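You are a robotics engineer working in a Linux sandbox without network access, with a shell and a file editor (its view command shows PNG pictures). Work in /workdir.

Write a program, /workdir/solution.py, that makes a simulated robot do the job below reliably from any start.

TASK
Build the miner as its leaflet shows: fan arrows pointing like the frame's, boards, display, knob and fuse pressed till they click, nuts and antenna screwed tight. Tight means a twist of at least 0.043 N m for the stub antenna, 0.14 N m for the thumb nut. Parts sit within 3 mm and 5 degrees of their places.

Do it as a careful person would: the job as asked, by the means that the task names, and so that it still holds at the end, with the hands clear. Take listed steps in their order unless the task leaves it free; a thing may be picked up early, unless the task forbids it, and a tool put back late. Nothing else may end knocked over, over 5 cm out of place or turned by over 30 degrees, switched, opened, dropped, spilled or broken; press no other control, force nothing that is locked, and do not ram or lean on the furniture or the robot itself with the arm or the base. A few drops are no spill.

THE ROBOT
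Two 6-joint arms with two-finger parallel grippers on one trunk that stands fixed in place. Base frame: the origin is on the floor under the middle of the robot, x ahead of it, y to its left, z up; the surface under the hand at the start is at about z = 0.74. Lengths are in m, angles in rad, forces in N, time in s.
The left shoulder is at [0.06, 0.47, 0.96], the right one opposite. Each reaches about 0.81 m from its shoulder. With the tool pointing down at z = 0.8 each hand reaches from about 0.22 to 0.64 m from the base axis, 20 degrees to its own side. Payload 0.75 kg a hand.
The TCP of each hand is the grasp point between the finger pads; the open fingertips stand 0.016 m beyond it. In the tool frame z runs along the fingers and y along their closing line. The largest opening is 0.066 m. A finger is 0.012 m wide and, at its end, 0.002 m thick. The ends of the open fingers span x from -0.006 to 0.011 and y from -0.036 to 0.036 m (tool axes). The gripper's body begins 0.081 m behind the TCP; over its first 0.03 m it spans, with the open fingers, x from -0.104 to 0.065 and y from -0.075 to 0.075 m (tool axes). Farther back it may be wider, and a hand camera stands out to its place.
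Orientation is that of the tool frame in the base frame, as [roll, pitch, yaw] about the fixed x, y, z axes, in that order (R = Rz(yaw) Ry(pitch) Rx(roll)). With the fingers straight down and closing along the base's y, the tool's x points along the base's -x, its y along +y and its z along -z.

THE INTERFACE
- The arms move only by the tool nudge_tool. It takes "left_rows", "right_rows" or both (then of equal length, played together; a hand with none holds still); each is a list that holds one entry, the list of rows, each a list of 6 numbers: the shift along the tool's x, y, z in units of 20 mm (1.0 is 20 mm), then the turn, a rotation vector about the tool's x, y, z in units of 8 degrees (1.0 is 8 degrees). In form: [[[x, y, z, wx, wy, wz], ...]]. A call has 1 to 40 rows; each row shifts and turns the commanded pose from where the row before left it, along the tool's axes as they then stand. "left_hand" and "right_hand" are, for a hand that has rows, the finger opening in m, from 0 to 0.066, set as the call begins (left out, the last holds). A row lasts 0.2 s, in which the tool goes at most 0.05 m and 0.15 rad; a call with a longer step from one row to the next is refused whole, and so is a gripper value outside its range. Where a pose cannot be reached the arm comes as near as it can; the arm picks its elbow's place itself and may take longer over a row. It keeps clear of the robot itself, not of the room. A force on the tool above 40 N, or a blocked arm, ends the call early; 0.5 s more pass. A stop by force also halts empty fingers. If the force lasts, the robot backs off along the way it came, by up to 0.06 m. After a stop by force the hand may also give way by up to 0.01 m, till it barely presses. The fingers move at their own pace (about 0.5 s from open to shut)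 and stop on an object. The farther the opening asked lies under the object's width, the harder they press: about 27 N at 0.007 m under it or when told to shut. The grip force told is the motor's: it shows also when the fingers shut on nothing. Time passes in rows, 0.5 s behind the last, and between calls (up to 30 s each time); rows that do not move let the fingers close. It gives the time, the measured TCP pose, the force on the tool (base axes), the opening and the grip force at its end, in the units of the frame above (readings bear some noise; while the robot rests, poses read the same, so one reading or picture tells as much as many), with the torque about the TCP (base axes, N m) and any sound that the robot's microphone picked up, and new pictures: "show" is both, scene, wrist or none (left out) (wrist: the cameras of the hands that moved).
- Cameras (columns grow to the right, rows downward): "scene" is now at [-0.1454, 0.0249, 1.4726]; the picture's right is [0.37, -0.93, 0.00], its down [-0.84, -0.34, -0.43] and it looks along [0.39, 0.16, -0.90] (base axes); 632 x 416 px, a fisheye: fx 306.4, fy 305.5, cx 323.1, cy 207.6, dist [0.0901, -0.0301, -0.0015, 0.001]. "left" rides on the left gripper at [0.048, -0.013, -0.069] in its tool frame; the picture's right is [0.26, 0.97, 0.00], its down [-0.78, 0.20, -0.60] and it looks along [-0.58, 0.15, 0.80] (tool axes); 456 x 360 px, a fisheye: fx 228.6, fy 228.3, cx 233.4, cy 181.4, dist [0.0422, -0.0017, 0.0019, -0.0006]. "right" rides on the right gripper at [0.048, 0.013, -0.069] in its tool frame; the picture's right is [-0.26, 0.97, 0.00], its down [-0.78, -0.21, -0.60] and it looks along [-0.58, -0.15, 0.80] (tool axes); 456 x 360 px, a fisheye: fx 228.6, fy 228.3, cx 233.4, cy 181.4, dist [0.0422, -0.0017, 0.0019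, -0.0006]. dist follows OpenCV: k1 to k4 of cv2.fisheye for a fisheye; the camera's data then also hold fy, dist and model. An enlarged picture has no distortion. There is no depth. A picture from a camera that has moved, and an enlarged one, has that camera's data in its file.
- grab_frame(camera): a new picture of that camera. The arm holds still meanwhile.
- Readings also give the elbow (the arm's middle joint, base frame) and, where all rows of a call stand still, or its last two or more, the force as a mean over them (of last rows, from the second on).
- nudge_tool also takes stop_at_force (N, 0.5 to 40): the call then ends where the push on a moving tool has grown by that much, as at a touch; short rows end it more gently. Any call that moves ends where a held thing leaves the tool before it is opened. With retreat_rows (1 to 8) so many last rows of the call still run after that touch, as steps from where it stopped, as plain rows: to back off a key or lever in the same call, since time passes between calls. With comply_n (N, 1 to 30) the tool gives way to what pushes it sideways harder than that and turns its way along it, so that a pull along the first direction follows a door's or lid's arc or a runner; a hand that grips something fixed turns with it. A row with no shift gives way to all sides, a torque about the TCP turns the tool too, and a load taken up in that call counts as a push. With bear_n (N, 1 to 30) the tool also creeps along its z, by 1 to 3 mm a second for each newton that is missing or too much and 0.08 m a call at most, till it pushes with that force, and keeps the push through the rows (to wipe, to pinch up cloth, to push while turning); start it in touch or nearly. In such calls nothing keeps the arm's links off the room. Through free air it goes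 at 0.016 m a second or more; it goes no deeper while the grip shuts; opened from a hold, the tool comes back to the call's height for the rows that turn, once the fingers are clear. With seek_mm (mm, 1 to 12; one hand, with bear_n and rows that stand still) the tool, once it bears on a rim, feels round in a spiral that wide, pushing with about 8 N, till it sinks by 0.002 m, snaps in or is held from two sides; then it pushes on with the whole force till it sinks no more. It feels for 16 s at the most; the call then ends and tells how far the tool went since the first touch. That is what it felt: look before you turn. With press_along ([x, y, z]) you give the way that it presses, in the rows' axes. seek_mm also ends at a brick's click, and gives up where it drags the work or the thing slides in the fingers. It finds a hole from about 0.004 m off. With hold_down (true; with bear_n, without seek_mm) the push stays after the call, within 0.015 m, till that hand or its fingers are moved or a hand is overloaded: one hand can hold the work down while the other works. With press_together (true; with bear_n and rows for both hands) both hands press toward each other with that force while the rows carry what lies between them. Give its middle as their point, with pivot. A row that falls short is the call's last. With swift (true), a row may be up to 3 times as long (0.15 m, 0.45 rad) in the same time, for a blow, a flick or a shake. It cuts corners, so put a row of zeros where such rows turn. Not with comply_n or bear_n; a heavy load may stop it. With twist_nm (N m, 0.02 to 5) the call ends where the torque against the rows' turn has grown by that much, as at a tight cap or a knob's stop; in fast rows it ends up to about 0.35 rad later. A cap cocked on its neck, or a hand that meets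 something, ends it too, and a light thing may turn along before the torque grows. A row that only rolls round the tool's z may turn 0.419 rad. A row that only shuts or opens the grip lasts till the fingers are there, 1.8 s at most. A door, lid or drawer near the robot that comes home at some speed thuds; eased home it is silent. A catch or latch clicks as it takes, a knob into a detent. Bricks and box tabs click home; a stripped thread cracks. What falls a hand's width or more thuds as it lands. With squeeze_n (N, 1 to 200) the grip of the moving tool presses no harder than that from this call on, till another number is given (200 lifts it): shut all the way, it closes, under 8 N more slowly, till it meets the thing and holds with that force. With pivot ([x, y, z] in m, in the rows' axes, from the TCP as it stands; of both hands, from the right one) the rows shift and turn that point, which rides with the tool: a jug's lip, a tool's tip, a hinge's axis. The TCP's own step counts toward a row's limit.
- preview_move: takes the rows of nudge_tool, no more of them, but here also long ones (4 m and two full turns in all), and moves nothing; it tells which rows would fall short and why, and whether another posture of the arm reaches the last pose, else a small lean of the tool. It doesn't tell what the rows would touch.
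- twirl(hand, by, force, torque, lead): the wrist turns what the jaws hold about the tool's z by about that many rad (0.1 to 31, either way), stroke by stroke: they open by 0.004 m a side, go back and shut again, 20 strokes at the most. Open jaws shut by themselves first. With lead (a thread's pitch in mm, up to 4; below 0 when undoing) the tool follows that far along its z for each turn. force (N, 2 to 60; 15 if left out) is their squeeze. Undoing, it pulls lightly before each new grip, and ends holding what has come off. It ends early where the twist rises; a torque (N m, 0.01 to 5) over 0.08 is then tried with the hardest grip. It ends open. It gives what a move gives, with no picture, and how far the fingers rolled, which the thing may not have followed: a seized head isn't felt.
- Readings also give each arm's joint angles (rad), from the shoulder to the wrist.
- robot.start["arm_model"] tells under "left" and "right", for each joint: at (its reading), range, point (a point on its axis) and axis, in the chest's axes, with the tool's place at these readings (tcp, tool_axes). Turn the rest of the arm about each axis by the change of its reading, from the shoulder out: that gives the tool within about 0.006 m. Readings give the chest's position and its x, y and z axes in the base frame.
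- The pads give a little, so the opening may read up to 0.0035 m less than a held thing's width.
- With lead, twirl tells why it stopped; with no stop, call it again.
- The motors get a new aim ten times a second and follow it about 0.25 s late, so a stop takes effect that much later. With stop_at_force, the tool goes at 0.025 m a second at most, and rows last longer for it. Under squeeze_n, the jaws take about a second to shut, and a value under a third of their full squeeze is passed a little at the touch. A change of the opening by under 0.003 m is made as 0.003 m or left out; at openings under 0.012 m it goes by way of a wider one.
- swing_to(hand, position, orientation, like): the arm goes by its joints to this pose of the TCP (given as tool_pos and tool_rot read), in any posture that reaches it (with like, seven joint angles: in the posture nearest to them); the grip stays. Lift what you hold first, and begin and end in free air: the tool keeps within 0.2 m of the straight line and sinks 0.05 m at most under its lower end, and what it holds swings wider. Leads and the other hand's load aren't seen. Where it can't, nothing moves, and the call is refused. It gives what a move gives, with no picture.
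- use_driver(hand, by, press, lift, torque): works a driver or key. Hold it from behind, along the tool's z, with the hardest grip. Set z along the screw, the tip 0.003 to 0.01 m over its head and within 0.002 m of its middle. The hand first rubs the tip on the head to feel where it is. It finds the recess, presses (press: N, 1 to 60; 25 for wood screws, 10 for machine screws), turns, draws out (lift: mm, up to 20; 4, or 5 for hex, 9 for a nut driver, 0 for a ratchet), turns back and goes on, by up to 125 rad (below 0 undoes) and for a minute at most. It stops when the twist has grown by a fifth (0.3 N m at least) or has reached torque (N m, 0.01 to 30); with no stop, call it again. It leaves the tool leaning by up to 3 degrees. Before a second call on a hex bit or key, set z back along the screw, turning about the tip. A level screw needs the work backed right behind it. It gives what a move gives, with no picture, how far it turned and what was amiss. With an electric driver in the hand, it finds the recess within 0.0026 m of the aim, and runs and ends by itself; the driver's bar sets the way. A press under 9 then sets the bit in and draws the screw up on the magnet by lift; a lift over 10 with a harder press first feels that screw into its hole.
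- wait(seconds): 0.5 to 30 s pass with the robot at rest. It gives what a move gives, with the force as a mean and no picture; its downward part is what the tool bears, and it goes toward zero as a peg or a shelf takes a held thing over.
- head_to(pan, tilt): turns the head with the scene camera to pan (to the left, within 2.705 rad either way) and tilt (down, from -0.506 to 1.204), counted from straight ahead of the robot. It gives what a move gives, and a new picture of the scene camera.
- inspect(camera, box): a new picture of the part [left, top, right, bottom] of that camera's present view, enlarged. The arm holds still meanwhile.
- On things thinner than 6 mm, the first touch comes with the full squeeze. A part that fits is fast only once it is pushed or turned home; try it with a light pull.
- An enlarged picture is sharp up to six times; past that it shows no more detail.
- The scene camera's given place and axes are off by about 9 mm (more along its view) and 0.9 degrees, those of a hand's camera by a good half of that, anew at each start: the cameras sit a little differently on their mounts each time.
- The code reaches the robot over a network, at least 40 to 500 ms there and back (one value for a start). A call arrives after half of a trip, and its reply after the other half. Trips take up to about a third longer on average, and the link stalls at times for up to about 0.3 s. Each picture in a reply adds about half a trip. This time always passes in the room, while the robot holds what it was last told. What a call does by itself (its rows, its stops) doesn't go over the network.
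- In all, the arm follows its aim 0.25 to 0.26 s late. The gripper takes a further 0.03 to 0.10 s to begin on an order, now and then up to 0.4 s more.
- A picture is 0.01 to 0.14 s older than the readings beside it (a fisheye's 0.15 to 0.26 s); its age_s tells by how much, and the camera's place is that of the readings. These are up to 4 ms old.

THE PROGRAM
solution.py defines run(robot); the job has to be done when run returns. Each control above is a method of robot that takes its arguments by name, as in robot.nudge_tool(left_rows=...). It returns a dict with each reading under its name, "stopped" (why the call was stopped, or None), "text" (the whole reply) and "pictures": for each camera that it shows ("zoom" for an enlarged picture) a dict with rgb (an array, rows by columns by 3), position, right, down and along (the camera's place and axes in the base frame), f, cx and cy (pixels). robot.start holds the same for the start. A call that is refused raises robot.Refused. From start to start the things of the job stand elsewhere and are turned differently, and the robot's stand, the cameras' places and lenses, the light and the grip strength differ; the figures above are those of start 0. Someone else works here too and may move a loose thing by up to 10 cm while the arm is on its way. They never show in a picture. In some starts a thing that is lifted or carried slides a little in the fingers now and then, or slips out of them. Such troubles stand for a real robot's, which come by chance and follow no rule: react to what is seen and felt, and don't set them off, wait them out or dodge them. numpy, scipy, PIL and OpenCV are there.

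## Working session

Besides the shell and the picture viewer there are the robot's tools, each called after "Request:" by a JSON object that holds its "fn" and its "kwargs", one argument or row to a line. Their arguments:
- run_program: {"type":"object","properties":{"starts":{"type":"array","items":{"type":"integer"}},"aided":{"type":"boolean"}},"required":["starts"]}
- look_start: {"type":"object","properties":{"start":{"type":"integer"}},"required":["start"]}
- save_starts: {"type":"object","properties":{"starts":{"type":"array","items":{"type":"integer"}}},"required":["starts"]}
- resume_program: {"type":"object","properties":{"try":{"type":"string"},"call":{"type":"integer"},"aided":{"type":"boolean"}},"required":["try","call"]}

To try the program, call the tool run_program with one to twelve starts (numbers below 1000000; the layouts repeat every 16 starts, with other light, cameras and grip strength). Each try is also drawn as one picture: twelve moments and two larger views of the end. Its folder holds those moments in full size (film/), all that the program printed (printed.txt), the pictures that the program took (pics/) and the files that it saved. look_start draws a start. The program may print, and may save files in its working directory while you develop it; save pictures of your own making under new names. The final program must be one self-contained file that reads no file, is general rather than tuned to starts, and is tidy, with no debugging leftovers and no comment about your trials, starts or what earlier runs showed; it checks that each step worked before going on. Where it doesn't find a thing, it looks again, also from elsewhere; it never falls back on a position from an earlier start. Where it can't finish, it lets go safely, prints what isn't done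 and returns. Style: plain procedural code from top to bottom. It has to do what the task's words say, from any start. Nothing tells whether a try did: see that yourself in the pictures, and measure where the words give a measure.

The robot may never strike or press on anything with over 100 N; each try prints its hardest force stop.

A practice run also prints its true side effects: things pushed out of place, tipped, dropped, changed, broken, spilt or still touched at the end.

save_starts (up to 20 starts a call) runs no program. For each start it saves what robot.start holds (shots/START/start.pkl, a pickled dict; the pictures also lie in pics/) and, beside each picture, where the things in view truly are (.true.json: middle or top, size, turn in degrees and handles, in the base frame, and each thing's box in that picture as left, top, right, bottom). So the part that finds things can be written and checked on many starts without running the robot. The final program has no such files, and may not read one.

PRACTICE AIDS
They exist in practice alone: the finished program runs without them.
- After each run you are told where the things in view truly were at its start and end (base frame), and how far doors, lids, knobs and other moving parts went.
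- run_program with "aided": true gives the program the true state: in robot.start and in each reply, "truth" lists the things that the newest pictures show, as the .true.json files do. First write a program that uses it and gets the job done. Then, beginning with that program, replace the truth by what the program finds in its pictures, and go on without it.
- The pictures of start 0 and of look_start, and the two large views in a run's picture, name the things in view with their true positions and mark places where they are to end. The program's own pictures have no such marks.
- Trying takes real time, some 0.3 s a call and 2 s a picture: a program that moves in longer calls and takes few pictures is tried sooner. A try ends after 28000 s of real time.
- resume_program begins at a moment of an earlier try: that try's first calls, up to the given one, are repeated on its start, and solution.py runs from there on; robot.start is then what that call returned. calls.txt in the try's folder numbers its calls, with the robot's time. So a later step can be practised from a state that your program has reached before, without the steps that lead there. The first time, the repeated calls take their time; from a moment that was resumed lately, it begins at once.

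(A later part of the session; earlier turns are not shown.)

```bash
cd /workdir && cat src/75_handle.py
```

```text
# ---------------------------------------------------------------- picking up and setting down

def look_at(job, arm, thing):
    """Where a loose thing is, by the camera of the hand that is over it."""
    k = thing.kind
    height, level = (1.5, 0.7) if thing.rack or on_table(k, thing.T) is not thing.T else (3.5, 6)
    shot, T = shoot(job, arm.eye, apply(thing.T, thing.model.outline), 9), thing.T
    for slack in (12, 4) if shot else ():
        item = sought(thing.model, T, spread((slack / 2, slack / 2, height), (level, level, slack / 2)), slack)
        locate(job, arm, [shot], [item], known_things(job, [thing]))
        T = item.T
        if slack < 5 and item.score > 0.33 + 0.1 * min(norm(item.step[:3]) / MM, 1):
            turned = T @ at(R=rz(np.pi))
            return turned if k.name == "fan" and fits_better(shot, k.model, T, turned, hands(job)) else T
    forget(job, thing)
    shot = shoot(job, arm.eye, thing.T[:3, 3], 120)
    if shot:
        add_missing(job, sort_colours(shot))
    raise Trouble("the %s is not where it was" % k.name)


def widest_opening(job, arm, T, width, most=20):
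    """How wide the fingers are best opened about a thing at the tool pose T."""
    scene = obstacles(job)
    openings = [min(o, 66) for o in np.linspace(width + most, least_opening(width), 5)]
    rooms = [distances(carried(T, hand_dots(arm.side, round(o))[0]), scene).min() for o in openings]
    return next(o for o, room in zip(openings, rooms) if room > min(4 * MM, max(rooms) - 0.3 * MM))


def way_out(T):
    """The direction nearest to straight up in which the fingers slide off a thing."""
    return unit(UP - T[2, 1] * T[:3, 1])


def descend(job, arm, T, way, opening):
    """Brings the open fingers round a thing to the tool pose T, after lining them up `way` millimetres before it."""
    tips = FINGERTIPS[:3, 3] + np.array([[-10, 0, 0], [10, 0, 0]]) * MM
    line(job, arm, shifted(T, (way + 10 * unit(way)) * MM), opening=opening)
    arm.bias = np.zeros(6)
    arrive(job, arm, shifted(T, way * MM), tips, 1.2)
    for k in range(3):
        glide(job, arm, posture(arm, moved(T, arm.bias)))
        aside, over = lack(arm, T, tips)
        log('    descend', k, round(over, 1), round(aside, 1))  #D
        if k == 2 or (aside < 1.6 and -1.2 < over < 0.9):
            return
        arm.bias = np.clip(arm.bias + 0.8 * gap(tool(arm), T), -MOST_BIAS, MOST_BIAS)
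        nudge(job, arm, way)


def sidle(job, arm, T):
    """Brings the widest opening round a flat thing that only just fits: one finger pushes it along as the other comes down."""
    def stage_at(aside, roll):
        return raised(T @ FINGERTIPS @ at(y=33 + aside, R=rx(roll * DEG)) @ at(y=-33) @ inv(FINGERTIPS), -0.6)

    descend(job, arm, stage_at(4, 6), 12 * UP, 66)
    for aside, roll in ((-3, 6), (-5, 3), (-7, 0)):
        line(job, arm, moved(stage_at(aside, roll), arm.bias), pace=1)


def shut_on(job, arm, k, g, T, way):
    """Shuts the fingers on a part that they should hold by grasp number g at the tool pose T, or backs away empty."""
    actual, opening = gap(pose(), inv(T) @ tool(arm)), arm.opening
    set_fingers(job, arm, 0)
    log('  gripped', k.name, round(arm.opening, 1), 'of', k.widths[g], arm.squeeze, mmdeg(actual))  #D
    if not max(k.widths[g] - 4.5, 0.35) < arm.opening < k.widths[g] + 1.5:
        let_go(job, arm, opening, way)
        raise Trouble("the fingers missed the %s" % k.name)
    arm.width, arm.grasp, arm.grip = k.widths[g], g, inv(k.grasps[g] @ moved(pose(), actual * (1, 0, 1, 0, 1, 0)))


def take_hold(job, plan):
    """Brings a hand to a loose thing and shuts the fingers on it."""
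    arm, thing, k = plan.arm, plan.thing, plan.thing.kind
    grasp, width, height, before = k.grasps[plan.grasp], k.widths[plan.grasp], clearance(thing), thing.T
    T = thing.T @ plan.start @ grasp
    over = posture(arm, shifted(T, height * MM * way_out(T)))
    make_way(job, arm, [over, posture(arm, T)])
    travel(job, arm, over, calm=True, opening=widest_opening(job, arm, true_tool(arm, over), width, 45))
    seen = look_at(job, arm, thing)
    shift = gap(before, seen)
    if thing.rack:
        move_group([thing.rack] + racked(job, thing.rack), shifted(thing.rack.T, shift[:3]))
    thing.T = on_table(k, seen)
    if len(k.turns) > 2:
        seen = pose(seen[:3, 3], exp_rot(np.cross(before[:3, 2], thing.T[:3, 2])) @ before[:3, :3])
    elif thing.rack:
        seen = pose(seen[:3, 3], rz(heading(seen)))
    elif not k.fine[plan.grasp]:
        seen = pose(seen[:3, 3], thing.T[:3, :3])
    T = seen @ plan.start @ grasp
    if norm(shift[3:]) > 45 * DEG or np.isinf(strain(arm, T)):
        raise Trouble("the %s lies otherwise than it seemed to" % k.name)
    skew = norm(np.cross(grasp[:3, 1], (plan.start @ grasp)[:3, 1])) * (len(k.turns) <= 2)
    if width > 63:
        sidle(job, arm, T)
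    else:
        descend(job, arm, T, (height - 15) * way_out(T), widest_opening(job, arm, shifted(T, (thing.T - seen)[:3, 3]), width + 24 * skew))
    shut_on(job, arm, k, plan.grasp, T, height * way_out(T))


def pick(job, plan):
    arm, thing = plan.arm, plan.thing
    arm.failed[thing.name, plan.grasp] += 1
    take_hold(job, plan)
    arm.failed[thing.name, plan.grasp] -= 1
    arm.held, thing.state, thing.rack = thing, "held", None
    lift_clear(job, arm, 38)


def lift_clear(job, arm, least):
    """Raises a hand straight up, by `least` millimetres or as much more as it takes to be free."""
    heights = np.arange(least, 125, 12)
    postures = posture(arm, raised(true_tool(arm, arm.goal), heights))
    room = np.where(leeway(arm, postures) > -0.05, np.minimum(arm_room(job, arm, postures), 9 * MM), -np.inf)
    if heights[room.argmax()]:
        line(job, arm, raised(true_tool(arm, arm.goal), heights[room.argmax()]), pace=6)


def draw_rack(job, plan, shift):
    """Slides a rack over the table by one of the parts that stand in it."""
    arm, rack = plan.arm, plan.thing.rack
    take_hold(job, plan)
    start = tool(arm)
    line(job, arm, shifted(true_tool(arm, arm.goal), shift), pace=2.5)
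    move_group([rack] + racked(job, rack), shifted(rack.T, (tool(arm) - start)[:3, 3]))
    let_go(job, arm, least_opening(arm.width), clearance(plan.thing))


def let_go(job, arm, opening, way):
    """Opens the fingers and takes them away: by the shift `way`, or by so many millimetres upward."""
    arm.held = None
    set_fingers(job, arm, opening, rows=3)
    line(job, arm, shifted(tool(arm), MM * (way if np.ndim(way) else way * way_out(tool(arm)))), pace=6)


def in_hand(arm, looseness=1):
    doubt = spread((2 * looseness, 1, 2 * looseness), (1, 3 * looseness, 1), tool(arm)[:3, :3])
    return sought(arm.held.model, tool(arm) @ arm.grip, doubt, 6 * looseness)


def set_down(job, plan):
    arm, thing, spot = plan.arm, plan.thing, plan.spot
    over = posture(arm, raised(spot, 28) @ inv(arm.grip))
    make_way(job, arm, [over, posture(arm, spot @ inv(arm.grip))])
    travel(job, arm, over, pace=1.0, calm=True)
    part = in_hand(arm)
    shots = [shoot(job, eye, apply(part.T, thing.model.outline)) for eye in (arm.eye, job.head)]
    locate(job, arm, [s for s in shots if s], [part])
    if part.score > 0.4:
        arm.grip = inv(tool(arm)) @ part.T
    T = spot @ inv(arm.grip)
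    sunk = max(0, (true_tool(arm, arm.goal) - tool(arm))[2, 3] / MM)
    line(job, arm, raised(T, 6 + sunk), raised(T, sunk - 4), pace=4)
    line(job, arm, raised(T, -3), pace=2)
    thing.T, thing.state = pose((*(tool(arm) @ arm.grip)[:2, 3], spot[2, 3]), spot[:3, :3]), "loose"
    let_go(job, arm, widest_opening(job, arm, T, arm.width, 14), clearance(thing))


def hand_over(job, plan):
    """Passes a part from the hand that holds it to the other one, in mid air."""
    giver, taker, thing, k = plan.arm, other(job, plan.arm), plan.thing, plan.thing.kind
    hold, height = plan.turned @ k.grasps[plan.next_grasp], clearance(thing)
    opening, offer = least_opening(k.widths[plan.next_grasp] + 5), posture(giver, plan.meeting @ inv(giver.grip))
    make_way(job, giver, [offer])
    travel(job, giver, offer, pace=1.0, calm=True)
    if not passes(job, taker, posture(taker, plan.meeting @ hold @ at(z=-height - 30)), calm=True, opening=opening + 20):
        raise Trouble("there is no free way for the %s arm" % taker.name)
    stage(job, 'meet')  #D
    for looseness, back in ((3, height), (1, None)):
        part = in_hand(giver, looseness)
        part.cov += spread(1.5, 0.5)
        shots = [shoot(job, eye, apply(part.T, k.model.outline), 14) for eye in (giver.eye, job.head, taker.eye)]
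        locate(job, taker, [s for s in shots if s], [part])
        if part.score < 0.35:
            raise Trouble("the %s is not seen in the hand" % k.name)
        giver.grip, T = inv(tool(giver)) @ part.T, part.T @ hold
        if back:
            line(job, taker, T @ at(z=-back), calm=True)
    descend(job, taker, T, (15 - height) * T[:3, 2], opening)
    shut_on(job, taker, k, plan.next_grasp, T, -height * T[:3, 2])
    taker.held = thing
    let_go(job, giver, least_opening(giver.width + 5), -40 * tool(giver)[:3, 2])
    passes(job, giver, PARKED)


def shove(job, plan):
    """Pushes a thing over the table. It has to be found again afterwards."""
    arm, over = plan.arm, posture(plan.arm, raised(plan.behind, 40))
    make_way(job, arm, [over, posture(arm, shifted(plan.behind, plan.shift))])
    travel(job, arm, over, opening=0)
    descend(job, arm, plan.behind, 15 * UP, 0)
    forget(job, plan.thing)
    line(job, arm, moved(shifted(plan.behind, plan.shift), arm.bias), pace=3)
    line(job, arm, shifted(plan.behind, 0.9 * plan.shift + 40 * MM * UP), pace=6)


# ---------------------------------------------------------------- fitting a part

def measure(job, work, part, slack):
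    """Looks at a part and at its seat with all three cameras. Gives the part's pose on the seat."""
    k, base = work.thing.kind, work.base
    mouth = raised(work.local @ work.seat, min(k.depth, max(0, (part.T - work.local @ work.seat)[2, 3] / MM)))
    points = np.vstack([apply(part.T, k.model.outline), apply(mouth, k.model.outline[::2])])
    shots = [shoot(job, eye, points, 26) for eye in (other(job, work.arm).eye, job.head, work.arm.eye)]
    others = [t for t in miner(job) if t is not work.thing]
    whole = model([s for t in others if t is base or t.kind.base == base.name for s in placed(t.model, inv(base.T) @ t.T)])
    around = [(t.model, t.T) for t in others if t is not base and t.kind.base != base.name]
    target = sought(whole, base.T, spread((slack / 3, slack / 3, 1), (0.3, 0.3, slack / 6)), slack)
    for _ in range(2):
        locate(job, work.arm, [s for s in shots if s], [part, target], around)
        if max(norm(item.step[:3]) / MM + norm(item.step[3:]) / DEG for item in (part, target)) < 2.5:
            break
        part.slack = target.slack = 3
    job.doubt = 4 if target.score > 0.36 else 10
    if target.score <= 0.36:
        raise Trouble("the %s is not where it was" % base.name)
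    move_group(miner(job), target.T @ inv(base.on_frame))
    work.local = target.T
    return inv(work.local @ work.seat) @ part.T


def measure_held(job, work):
    """Finds how the part sits in the hand, where it may have slid, and gives its pose on the seat."""
    arm, k = work.arm, work.thing.kind
    for looseness in (1, 3):
        part = in_hand(arm, looseness)
        placed_at = measure(job, work, part, job.doubt)
        if part.score > 0.5:
            break
    if part.score < 0.33:
        raise Trouble("the %s is not seen in the hand" % k.name)
    log('  grip change', mmdeg(gap(pose(), inv(tool(arm) @ arm.grip) @ part.T)), 'on seat', mmdeg(gap(pose(), placed_at)))  #D
    if len(k.turns) > 2:
        upright = (tool(arm) @ arm.grip)[:3, :3]
        turned = log_rot(upright.T @ part.T[:3, :3])
        part.T = pose(part.T[:3, 3], upright @ exp_rot(turned * (1, 1, 0) * (norm(turned[:2]) > 3 * DEG)))
    arm.grip = inv(tool(arm)) @ part.T
    return placed_at


def over_seat(work, mm):
    """The tool pose that holds the part so high over its seat."""
    return raised(work.local @ work.seat, mm) @ inv(work.arm.grip)


def pin_errors(k, placed_at):
    """How far the worst pin is beside its place, and how high the highest is over it, in millimetres."""
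    error = (apply(placed_at, k.pins) - k.pins) / MM
    return norm(error[:, :2]).max(), error[:, 2].max()


def has_entered(k, placed_at):
    aside, height = pin_errors(k, placed_at)
    log('  poked', aside, height - k.depth)  #D
    return aside < min(1.8, 0.2 + 0.8 * (k.depth - height)) and height < k.depth - 0.8


def dip_in(job, work, offset):
    """Lines the held part up over its seat and dips it in gently. Tells whether it is seen to have entered."""
    arm, k = work.arm, work.thing.kind
    gripping = k.push and k.depth < 20
    dip = 1.5 if gripping else 4.5 if k.depth > 20 else 3
    T = shifted(over_seat(work, k.depth + 2.5), offset)
    arrive(job, arm, T, apply(arm.grip, k.pins), 0.5)
    nudge(job, arm, ((T - tool(arm))[2, 3] / MM - 2.5 - dip) * UP)
    if gripping:
        bear(job, arm, arm.q, -9 * UP, rest=2)
    log('  poke', offset / MM, pin_errors(k, inv(work.local @ work.seat) @ tool(arm) @ arm.grip), arm.force)  #D
    return has_entered(k, measure_held(job, work))


def goes_home(job, work):
    """Takes a part that has entered down to its seat, unless it is screwed there. Tells whether it got there."""
    k = work.thing.kind
    if k.twist:
        return True
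    rest = lower(job, work, k.drop)
    return rest < 9 and press(job, work) if k.push else rest < 2.4


def insert(job, work):
    """Puts the held part in, feeling round for the place if it does not go in where it is seen to belong.

    If it enters but keeps stopping short, it is left there to be taken in another grasp."""
    arm, thing, k = work.arm, work.thing, work.thing.kind
    arm.bias, balks = np.zeros(6), 0
    for attempt, radius in enumerate((0, 0, 0, 0, 0.8, 0.8, 0.8, 1.2, 1.2, 1.5, 1.5)):
        entered = dip_in(job, work, radius * MM * rz(2.4 * attempt)[0])
        if entered and goes_home(job, work):
            return
        balks += entered
        if entered and balks > 1 and has_entered(k, measure_held(job, work)):
            thing.T, thing.state, thing.rack = work.base.T @ inv(work.local) @ tool(arm) @ arm.grip, "loose", miner(job)[0]
            let_go(job, arm, least_opening(arm.width), max(clearance(thing), 40))
            break
        line(job, arm, raised(true_tool(arm, arm.goal), (over_seat(work, k.depth + 7) - tool(arm))[2, 3] / MM), pace=5, calm=entered)
        if entered:
            measure_held(job, work)
    arm.failed[k.name, arm.grasp] += 3
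    raise Trouble("the %s does not go in" % k.name)


def lower(job, work, height):
    """Slides the held part down in its guides. Gives how much it lacks of being `height` over its seat."""
    arm = work.arm
    while True:
        left = (tool(arm) - over_seat(work, height))[2, 3] / MM
        step = min(left, 22)
        if left < 0.6:
            return left
        glide(job, arm, posture(arm, moved(over_seat(work, height + left - step - 0.5), arm.bias)))
        rest = (tool(arm) - over_seat(work, height))[2, 3] / MM
        log('  lower', round(left, 1), '->', round(rest, 1), mmdeg(gap(over_seat(work, height), tool(arm))), arm.force)  #D
        if step == left or rest > left - step + 5:
            return rest


def press(job, work):
    """Pushes down, harder and harder, till it clicks. Tells whether it has."""
    arm, q = work.arm, work.arm.q.copy()
    for force in np.arange(10, work.thing.kind.push + 1, 6):
        sunk = posture(arm, raised(true_tool(arm, q), (tool(arm) - true_tool(arm, q))[2, 3] / MM))
        stopped = bear(job, arm, sunk, -force * UP, rest=2)["stopped"]
        log('  press', force, mmdeg(gap(true_tool(arm, q), tool(arm))), arm.force, job.clicks > work.clicks)  #D
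        if stopped or job.clicks > work.clicks:
            break
    if arm.sure:
        arm.goal, arm.lead = posture(arm, raised(true_tool(arm, q), (tool(arm) - true_tool(arm, q))[2, 3] / MM)), np.zeros(6)
        bear(job, arm, arm.goal, 0 * UP)
    return job.clicks > work.clicks


def rolled(arm, q, angle):
    """The posture q with the wrist at `angle`, counted in the direction that tightens a thread."""
    return np.r_[q[:5], -arm.side * angle]


def hold_down(job, arm, work, busy):
    """Sets a hand's shut fingers on the deck, away from the seat, so that the miner cannot slide or turn.

    Tells whether there was room for that."""
    spots = [(x, y, 2) for x in (-76, -50, 0, 50, 76) for y in (-36, -12, 12)] + [(x, 30, 27.9) for x in (-26, 26)]
    spots = apply(work.local, np.array(spots) * MM)
    n, yaw, lean = (a.ravel() for a in np.meshgrid(range(len(spots)), np.arange(0, 360, 20) * DEG, np.arange(-45, 46, 15) * DEG))
    T = pose(spots[n] + 5 * MM * np.abs(np.sin(lean))[:, None] * UP, pointing_down(yaw, lean)) @ inv(FINGERTIPS)
    cost = np.maximum(strain(arm, T), strain(arm, raised(T, 30))) + (0.15 / norm(spots[n] - (work.local @ work.seat)[:3, 3])) ** 2
    away = norm((T @ at(z=-120))[:, :2, 3] - (work.local @ work.seat)[:2, 3])
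    order = [i for i in np.argsort(cost) if np.isfinite(cost[i]) and away[i] > 0.15]
    for first in range(0, len(order), 40):
        batch = T[order[first:first + 40]]
        room = arm_room(job, arm, posture(arm, raised(batch, 10)), 0, busy)
        for press_at in batch[room > 7 * MM][:2]:
            log('  hold down', (inv(work.local) @ press_at @ FINGERTIPS)[:3, 3] / MM, press_at[:3, 2], room.max() / MM, first)  #D
            set_fingers(job, arm, 0, rows=2)
            over = posture(arm, raised(press_at, 30))
            if passes(job, arm, over) or (passes(job, arm, PARKED) and passes(job, arm, over)):
                glide(job, arm, posture(arm, raised(press_at, 6)))
                glide(job, arm, posture(arm, raised(press_at, -2)))
                bear(job, arm, arm.q, -12 * UP)
                return True
    log('  NO HELPER')  #D
    passes(job, arm, PARKED)
    return False


def on_thread(work, place):
    """The pose of the part that is being screwed down, on the upright axis through `place`."""
    k = work.thing.kind
    return raised(pose((*place[:2, 3], (work.local @ work.seat)[2, 3])), max(k.run - work.turned, 0) * k.pitch / (2 * np.pi))


def round_thread(work, place, angle):
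    """The tool pose that holds that part with the wrist at `angle`."""
    yaw = heading(true_tool(work.arm, rolled(work.arm, work.arm.q, angle)))
    return on_thread(work, place) @ at(R=rz(yaw)) @ work.thing.kind.grasps[0]


def grip_again(job, work, angle):
    """Lets go of a part that is on its thread, turns the wrist back to `angle` and takes it again. Gives its pose."""
    arm, k = work.arm, work.thing.kind
    for attempt in range(3):
        part = sought(k.model, on_thread(work, tool(arm) @ arm.grip), spread((3, 3, 0.7 + attempt), 0.3), 8 + 4 * attempt)
        set_fingers(job, arm, arm.width + 16, rows=2)
        shots = [shoot(job, eye, apply(part.T, k.model.outline), 14) for eye in (arm.eye, job.head)[:attempt + 1]]
        locate(job, arm, [s for s in shots if s], [part])
        if part.score < 0.35:
            continue
        height = (part.T - work.local @ work.seat)[2, 3] / MM
        if height > 2:
            work.turned = min(work.turned, k.run - (height - 2) * 2 * np.pi / k.pitch)
        T = round_thread(work, part.T, angle)
        log('    nut off home', (part.T - work.local @ work.seat)[:3, 3] / MM)  #D
        glide(job, arm, posture(arm, moved(T, arm.bias)))
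        aside, over = lack(arm, T, FINGERTIPS[None, :3, 3])
        if aside > 1.5 or not -1.5 < over < 2:
            arrive(job, arm, T, FINGERTIPS[None, :3, 3], 1.2)
        set_fingers(job, arm, 0, rows=3)
        arm.grip = inv(k.grasps[0])
        if arm.opening > arm.width - 3:
            return part.T
    raise Trouble("the %s is not on its thread" % k.name)


def turn_on(job, work, place, step):
    """Turns the gripped part on by an angle, about the upright through `place`. Gives the twist that the wrist then feels."""
    arm = work.arm
    work.turned += step
    glide(job, arm, posture(arm, moved(raised(round_thread(work, place, step - arm.side * arm.goal[5]), -1), arm.bias)))
    log('    turned', round(work.turned, 1), arm.twist, arm.opening, arm.force)  #D
    return arm.twist


def spin_down(job, work):
    """Turns the part as far as the wrist goes or the thread surely runs free, and notes the twist of that."""
    step = min(STROKE + work.arm.side * work.arm.goal[5], work.thing.kind.run - 2 - work.turned)
    pieces = int(step / 2) + 1
    work.idle += [turn_on(job, work, work.local @ work.seat, step / pieces) for _ in range(pieces)]


def tighten(job, work, place):
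    """Turns the part on in a few short steps. Tells whether it has resisted, till the pads slipped round it or nearly so."""
    arm, twists = work.arm, []
    while len(twists) < 6 and arm.sure and arm.opening > arm.width - 2.4:
        twists.append(turn_on(job, work, place, 0.45))
        rise = np.interp(work.turned - work.thing.kind.run, (6, 16), (0.07, 0.02))
        if len(twists) > 2 and np.mean(twists[-3:]) > np.clip(np.median(work.idle), 0.04, 0.08) + rise:
            return True
    return False


def screw(job, work):
    """Turns a part down its thread till it has resisted the hardest grip twice running."""
    arm, k, helper = work.arm, work.thing.kind, other(job, work.arm)
    sweep = [rolled(arm, arm.q, angle) for angle in np.linspace(-STROKE, STROKE, 9)]
    make_way(job, arm, sweep)
    work.turned, work.idle, firm = 0.0, [0.05], 0
    arm.held = None
    lose(job, work.thing)
    spin_down(job, work)
    holding = hold_down(job, helper, work, sweep)
    stage(job, 'held', work)  #D
    for _ in range(30):
        if holding and not helper.sure:
            glide(job, helper, helper.goal)
            bear(job, helper, helper.q, -12 * UP)
        if work.turned < k.run - 2.4:
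            grip_again(job, work, -STROKE)
            spin_down(job, work)
        else:
            firm = firm + 1 if tighten(job, work, grip_again(job, work, -1.4)) else 0
        if firm == 2:
            break
    set_fingers(job, arm, arm.width + 16, rows=2)
    nudge(job, helper, 30 * UP)
    if firm < 2:
        raise Stuck("the %s does not get tight" % k.name)
    job.things.append(work.thing)


def leave_fitted(job, work):
    """Lets go of a part on its seat and looks whether it stays there."""
    arm, thing, k = work.arm, work.thing, work.thing.kind
    thing.T, thing.on_frame = work.base.T @ work.seat, work.base.on_frame @ work.seat
    thing.state, thing.place, thing.rack = "fitted", work.place, miner(job)[0]
    let_go(job, arm, widest_opening(job, arm, thing.T @ inv(arm.grip), arm.width, 12), max(clearance(thing), 40))
    top = k.pins * (1, 1, 0) + k.model.high * UP
    for slack in (7, 3):
        part = sought(k.model, work.local @ work.seat, spread(slack / 3, 2), slack)
        placed_at = measure(job, work, part, 10 if k.twist else 4)
        log('  FITTED' if slack > 3 else '  again', k.name, mmdeg(gap(pose(), placed_at)), round(part.score, 2))  #D
        off = norm(apply(placed_at, top) - top).max() / MM
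        if k.push or k.twist or (part.score > 0.45 and off < 3 + thing.refits):
            return
        if slack > 3:
            first = part
    if first.score > 0.45:
        thing.T, thing.state, thing.refits = first.T, "loose", thing.refits + 1
        raise Trouble("the %s does not sit right" % k.name)


def fit_part(job, plan):
    arm, thing, k = plan.arm, plan.thing, plan.thing.kind
    base = fitted(job, k.base)[0]
    work = Record(arm=arm, thing=thing, base=base, local=base.T, place=plan.place, seat=k.seats[plan.place] @ plan.turned)
    busy = [posture(arm, over_seat(work, mm)) for mm in (k.depth + 12, 0, k.depth / 2, k.depth + 40)]
    make_way(job, arm, busy)
    travel(job, arm, posture(arm, over_seat(work, k.depth + 30)), pace=1.0, rest=0)
    line(job, arm, over_seat(work, k.depth + 14), pace=5, calm=True)
    watch(job, other(job, arm), apply(raised(work.local @ work.seat, k.depth + 5), k.pins), busy)
    work.clicks = job.clicks
    stage(job, 'hover', work)  #D
    measure_held(job, work)
    insert(job, work)
    if k.twist:
        screw(job, work)
    leave_fitted(job, work)
```

```bash
cd /workdir && cat src/80_job.py src/65_plan.py
```

```text
# ---------------------------------------------------------------- the job

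COVERS = ("deck", "control board")


def carry_out(job, plan):
    if np.isinf(plan.cost):
        raise Trouble("no hand can take the part where it has to go")
    log('PLAN', plan.action.__name__, plan.thing.name, plan.arm.name, {k: v for k, v in vars(plan).items() if k in ('grasp', 'next_grasp', 'room')}, 'cost', round(plan.cost, 1), plan.thing.T[:2, 3], [getattr(plan, k)[:3, 3] for k in ('spot', 'meeting') if hasattr(plan, k)])  #D
    job.surveyed = False
    if plan.thing.state == "loose" and plan.action is not shove:
        pick(job, plan)
    plan.action(job, plan)


def lying_on(job, thing):
    above = apply(thing.T, thing.kind.dots) + np.arange(2, 30, 3)[:, None, None] * MM * UP
    return [t for name in COVERS for t in loose(job, name)
            if t is not thing and thing.name != "deck" and distances(above, [(t.model, t.T)]).min() < 1 * MM]


def hindrances(job, name):
    """The loose parts that may hide or hem in the parts of this sort, the likeliest first."""
    if not loose(job, name):
        return [t for cover_name in COVERS for t in loose(job, cover_name) if on_table(t.kind, t.T) is t.T]
    dots = np.vstack([apply(t.T, t.kind.dots) for t in loose(job, name)])
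    movable = [t for t in job.things if t.state == "loose" and t.name != name and t.kind and t.kind.rests]
    gaps = [distances(dots, [(t.model, t.T)]).min() for t in movable]
    return [t for part in loose(job, name) for t in lying_on(job, part)] + [movable[i] for i in np.argsort(gaps) if gaps[i] < 45 * MM]


def next_plan(job, name):
    """The next move toward fitting a part of this sort. Any move but the fitting itself needs a fresh survey of the table."""
    for held in [arm.held for arm in job.arms if arm.held]:
        plan = best_plan(job, [held]) if held.name == name else NO_PLAN
        return aside_plan(job, held) if np.isinf(plan.cost) else plan
    if not loose(job, name) and job.surveyed:
        look_around(job, name)
    for fan in [t for t in loose(job, name) if t.name == "fan" and t.tumbled]:
        find_arrow(job, fan)
    free = [t for t in loose(job, name) if t.rack is miner(job)[0]] or [t for t in loose(job, name) if not lying_on(job, t)]
    plan = best_plan(job, free) if job.surveyed else cheapest(direct_plan(job, thing) for thing in free)
    if not job.surveyed and plan.cost > FERRY_COST:
        survey(job)
        return next_plan(job, name)
    for thing in hindrances(job, name) + free:
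        if np.isinf(plan.cost):
            plan = aside_plan(job, thing, [(thing.model, thing.T)])
    if np.isinf(plan.cost):
        plan = cheapest(shove_plan(job, thing) for thing in free if not thing.rack)
    if np.isinf(plan.cost):
        job.lost.append(name)
        raise Trouble(("no hand can take the %s to its place" if loose(job, name) else "a %s is not to be found") % name)
    return plan


def free_racks(job):
    """Draws a rack away from the robot's stand if the fingers could not get at all that is in it."""
    for rack in [t for t in racks(job) if len(racked(job, t)) > 1]:
        parts = racked(job, rack)
        lacks = STAND.high[0] + 37 * MM - min(t.T[0, 3] for t in parts)
        if lacks > 0:
            shifts = min(lacks + 6 * MM, 32 * MM) * np.array([(1, y, 0) for y in (0, 0.5, -0.5, 0.9, -0.9)])
            room = footprint_room(table_map(obstacles(job, [rack] + parts)[1:]), rack.model, shifted(rack.T, shifts))
            plan = easiest_pick(job, max(parts, key=lambda t: t.T[0, 3]))
            log('DRAW', rack.name, shifts[np.minimum(room, 10 * MM).argmax()] / MM, room / MM)  #D
            draw_rack(job, plan, shifts[np.minimum(room, 10 * MM).argmax()])


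def find_frame(job):
    for held in [arm.held for arm in job.arms if arm.held]:
        carry_out(job, aside_plan(job, held))
    if not job.surveyed:
        survey(job)
    look_around(job, "frame")
    if lacking(job, "frame"):
        raise Trouble("the frame is not to be found")
    return loose(job, "frame")[0]


def get_ready(job):
    """Learns the errors of arms and cameras, and then takes stock of the table."""
    frame = find_frame(job)
    for arm in job.arms:
        sight_fingers(job, arm)
    learn_errors(job, frame, 9)
    job.things = [frame]
    survey(job)
    for name in RACKED:
        look_around(job, name)
    stage(job, 'ready')  #D


def set_up_frame(job):
    """Brings the frame to where both hands reach it, first clearing that place."""
    frame = find_frame(job)
    free_racks(job)
    place, done = work_place(job, frame), []
    for thing in [t for part in place.first for t in lying_on(job, part) + [part]]:
        if not any(thing is t for t in done):
            carry_out(job, aside_plan(job, thing, [(MINER, place.T)]))
            done.append(thing)
    if place.new:
        carry_out(job, ferry_plan(job, frame, place.T[None], lambda spots, scene: np.zeros(1)))
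    if norm((frame.T - landmark(job, job.mark))[:3, 3]) > 20 * MM:
        learn_errors(job, frame, 4)
    frame.state = "fitted"
    stage(job, 'frame')  #D


def fit_all(job, k):
    for _ in range(16):
        if not free_seats(job, k):
            return
        carry_out(job, next_plan(job, k.name))
        stage(job, k.name.replace(' ', ''))  #D
    raise Stuck("no hand can take the %s to its place" % k.name)


def get_clear(job):
    """Takes the hands up from whatever they are at, opening those that pinch something without carrying it."""
    for arm in job.arms:
        if not arm.held and arm.squeeze > 5 and arm.opening > 0.35:
            set_fingers(job, arm, arm.opening + 10, rows=3)
        if not arm.sure:
            glide(job, arm, arm.goal)
        lift_clear(job, arm, 0)


def persevere(job, step, *arguments):
    """Does a step of the job. After each mishap it gets clear, takes a fresh look at the table and goes on from there."""
    for attempt in range(7):
        try:
            if attempt:
                get_clear(job)
                survey(job)
            return step(job, *arguments)
        except Trouble as trouble:
            job.trouble = str(trouble)
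            log('TROUBLE', trouble); stage(job, 'trouble')  #D
    raise Stuck(job.trouble)


def withdraw(job):
    """Sets down what the hands hold and parks them. If there is no way to do that, they just open."""
    try:
        get_clear(job)
        for held in [arm.held for arm in job.arms if arm.held]:
            carry_out(job, aside_plan(job, held))
        park(job)
    except (Trouble, job.robot.Refused):
        for arm in job.arms:
            set_fingers(job, arm, arm.opening + 12)


def run(robot):
    job = new_job(robot)
    try:
        persevere(job, get_ready)
        persevere(job, set_up_frame)
        for k in list(KINDS.values())[1:]:
            persevere(job, fit_all, k)
    except (Stuck, robot.Refused) as reason:
        print("Stopped:", reason)
        log('STUCK', reason)  #D
    withdraw(job)
    undone = ["%s (%d)" % (k.name, len(free_seats(job, k))) for k in KINDS.values() if free_seats(job, k)]
    print("Not fitted: " + ", ".join(undone) if undone else "The miner is built.")
# ---------------------------------------------------------------- keeping clear

STAND = model([box(DARK, -300, 185, -700, 700, 700, 835)])
LINK = model([box(DARK, -30, 330, -32, 32, -32, 32)])
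FAR = 50 * MM


@lru_cache(None)
def hand_dots(side, opening):
    """Points on a hand, and the extra room that each of them needs."""
    solids = hand_model(side, opening).solids
    tips, rest = dotted(model(solids[:12]), 5), dotted(model(solids[12:]), 18)
    return np.vstack([tips, rest]), np.r_[np.clip(-0.08 * tips[:, 2], 0, 4 * MM), np.full(len(rest), 7 * MM)]


def distances(points, obstacles):
    """How far each point is from the nearest obstacle, up to FAR."""
    flat = points.reshape(-1, 3)
    nearest = np.full(len(flat), FAR)
    for m, T in obstacles:
        corners = apply(T, m.outline)
        i = np.flatnonzero(((flat > corners.min(0) - FAR) & (flat < corners.max(0) + FAR)).all(1))
        local = apply(inv(T), flat[i])
        for centre, half in zip(m.centres, m.halves) if len(i) else ():
            d = np.abs(local - centre) - half
            nearest[i] = np.minimum(nearest[i], norm(np.maximum(d, 0)) + np.minimum(d.max(1), 0))
    return nearest.reshape(points.shape[:-1])


def arm_bodies(arm, q):
    elbow, wrist, _ = linkage(arm.side, q)
    d, T = wrist - elbow, true_tool(arm, q)
    bodies = [(hand_model(arm.side, round(arm.opening)), T),
              (LINK, pose(elbow, rz(np.arctan2(d[1], d[0])) @ ry(-np.arcsin(d[2] / FOREARM))))]
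    return bodies + ([(arm.held.model, T @ arm.grip)] if arm.held else [])


def known_things(job, skip=()):
    return [(t.model, t.T) for t in job.things if t.state != "held" and not any(t is s for s in skip)]


def obstacles(job, skip=()):
    return [(STAND, pose())] + job.scenery + known_things(job, skip)


def hand_room(arm, T, opening, things):
    """The room that is left round the hand at each of the tool poses T."""
    dots, extra = hand_dots(arm.side, round(opening))
    points = carried(T, dots)
    return (np.minimum(distances(points, things), points[..., 2] - TABLE) - extra).min(-1)


def room_between(arm, q, opening, bodies):
    """The room, scaled to compare with other rooms, that an arm in each of the postures q leaves to the other arm's bodies."""
    elbow, wrist, _ = linkage(arm.side, q)
    dots, extra = hand_dots(arm.side, round(opening))
    hand = (distances(carried(true_tool(arm, q), dots[::3]), bodies) - extra[::3]).min(-1)
    return np.minimum(3 * (hand - 25 * MM), 10 * (distances(np.linspace(elbow, wrist, 7, axis=-2), bodies).min(-1) - 37 * MM))


def rooms(job, arm, q, opening=None, busy=()):
    """The room round the hand, the forearm and the load (rows) in each of the postures q; the other arm may also go to `busy`."""
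    T, things, second = true_tool(arm, q), obstacles(job), other(job, arm)
    neighbour = [body for p in (second.q, *busy) for body in arm_bodies(second, p)]
    elbow, wrist, _ = linkage(arm.side, q)
    opening = arm.opening if opening is None else opening
    room = [hand_room(arm, T, opening, things), room_between(arm, q, opening, neighbour),
            10 * (distances(np.linspace(elbow, wrist, 7, axis=-2), things).min(-1) - 37 * MM)]
    if arm.held:
        points = carried(T @ arm.grip, arm.held.kind.dots)
        room += [np.minimum(distances(points, things), points[..., 2] - TABLE).min(-1), distances(points, neighbour).min(-1)]
    return np.array(room)


def arm_room(job, arm, q, opening=None, busy=()):
    return rooms(job, arm, q, opening, busy).min(0)


def route(arm, goal, rise, lift, pace):
    """Postures from the arm's present one to `goal`, in an arc that raises the tool by `rise` and the shoulder by `lift`."""
    t = np.linspace(0, 1, 200)[:, None]
    across = np.clip((t - 0.15) / 0.7, 0, 1) if rise or lift else t
    path = arm.goal + (3 - 2 * across) * across ** 2 * (goal - arm.goal)
    arc = np.sin(np.minimum(4 * np.minimum(t, 1 - t), 1) * np.pi / 2)
    higher = path + wrap(posture(arm, shifted(true_tool(arm, path), rise * MM * arc * UP)) - path)
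    path = np.clip(higher, np.minimum(path, LOWEST_JOINTS + 0.06), np.maximum(path, HIGHEST_JOINTS - 0.06))
    path[:, 1:2] -= lift * arc
    T = tool_at(arm.side, path)
    steps = gap(T[:-1], T[1:])
    rows = np.r_[0, np.cumsum(np.maximum(norm(steps[:, :3]) / 0.025, norm(steps[:, 3:]) / 0.08) / pace + 1e-9)]
    marks = eased(int(rows[-1]) + 2) * rows[-1]
    return np.array([np.interp(marks, rows, joint) for joint in path.T]).T


def passes(job, arm, goal, pace=1.4, narrowly=True, **options):
    """Goes to a posture if there is a way there through free air. Tells whether there was."""
    if not arm.sure:
        glide(job, arm, arm.goal)
    if np.abs(goal - arm.goal).max() < 1e-3 and not options:
        return True
    opening = max(arm.opening, options.get("opening", 0))
    ends, tried = np.array([arm.goal, goal]), []
    at_ends = rooms(job, arm, ends, opening)[..., None] - 2 * MM
    for rise, lift in ((0, 0), (35, 0), (0, 0.12), (70, 0), (40, 0.15), (110, 0), (0, 0.3), (80, 0.2), (40, 0.4), (120, 0.35)):
        path = route(arm, goal, rise, lift, pace)
        steps = np.r_[path, (path[1:] + path[:-1]) / 2]
        away = norm(tool_at(arm.side, steps)[:, :3, 3] - tool_at(arm.side, ends)[:, None, :3, 3])
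        room = rooms(job, arm, steps, opening)
        wanted = np.minimum(20 * MM, (at_ends + np.maximum(away - 40 * MM, 0) / 4).min(1))
        if (room >= wanted).all():
            break
        tried.append(((room - np.minimum(wanted - 2 * MM, 8 * MM)).min(), path))
    else:
        spare, path = max(tried, key=lambda t: t[0])
        if spare < 0 or not narrowly:
            return False
    follow(job, arm, path, **options)
    return True


def travel(job, arm, goal, **options):
    """Goes to a posture, after parking the other arm if the way is not wide open."""
    if not passes(job, arm, goal, narrowly=False, **options):
        passes(job, other(job, arm), PARKED)
        if not passes(job, arm, goal, **options):
            raise Trouble("there is no free way for the %s arm" % arm.name)


def make_way(job, arm, postures):
    """Parks the other arm if it stands near any of these postures."""
    second = other(job, arm)
    if room_between(arm, np.array(postures), 66, arm_bodies(second, second.q)).min() < 20 * MM and not passes(job, second, PARKED):
        raise Trouble("the %s arm cannot make way" % second.name)


PARKED = np.array([-0.4, -0.41, 1.86, 0.0, 1.7, -0.4])


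# ---------------------------------------------------------------- places to look from

def viewpoints(arm, target, ranges):
    """Free postures in which the hand's camera sees `target` past the fingers, and the camera's places."""
    yaw, lean, aside, away = (a.ravel() for a in np.meshgrid(
        np.arange(0, 360, 20) * DEG, np.arange(-45, 31, 15) * DEG, np.array([-20, 0, 20]) * DEG, ranges))
    R = pointing_down(yaw, lean) @ rx(aside)
    camera = moved(arm.eye.mount, arm.eye.error)[:3, 3]
    T = pose(target - (R @ (camera + away[:, None] * unit(np.array([-0.3, 0.08 * arm.side, 0.95])))[..., None])[..., 0], R)
    q = posture(arm, T)
    good = (leeway(arm, q) > 0.03) & (T[:, 0, 3] > 0.22) & (T[:, 2, 3] > TABLE + 0.04)
    return q[good], carried(T[good], camera[None])[:, 0]


def watch(job, arm, points, busy, slope=30, ranges=(0.17, 0.22, 0.28, 0.36)):
    """Brings a hand's camera to where it looks down on some points, while the other arm works in the postures `busy`."""
    target, second = points.mean(0), other(job, arm)
    postures, places = viewpoints(arm, target, ranges)
    d, behind = unit(places - target), unit((eye_pose(job.head)[:3, 3] - target) * (1, 1, 0))
    cost = (((np.arcsin(d[:, 2]) - slope * DEG) / (15 * DEG)) ** 2 + 1.5 * (d @ behind) ** 2 + 10 * norm(places - target)
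            + 0.3 * norm(postures - arm.goal))
    order = np.argsort(cost)[:250]
    sight = unit(places[order, None] - points)[:, :, None] * np.geomspace(8 * MM, 0.16, 12)[:, None] + points[:, None]
    blocked = (distances(sight, obstacles(job) + arm_bodies(second, busy[0])) < 0).any(-1).mean(-1)
    order = order[np.argsort(cost[order] + 4 * blocked)]
    for k in range(0, len(order), 25):
        for i in order[k:k + 25][arm_room(job, arm, postures[order[k:k + 25]], busy=busy) > 22 * MM][:2]:
            log('  watch', d[i], norm(places[i] - target), cost[i])  #D
            if passes(job, arm, postures[i], calm=True):
                return
    passes(job, arm, PARKED)


def park(job):
    for arm in sorted(job.arms, key=lambda a: -tool(a)[2, 3]):
        travel(job, arm, PARKED, **({} if arm.held else {"opening": 66}))
```

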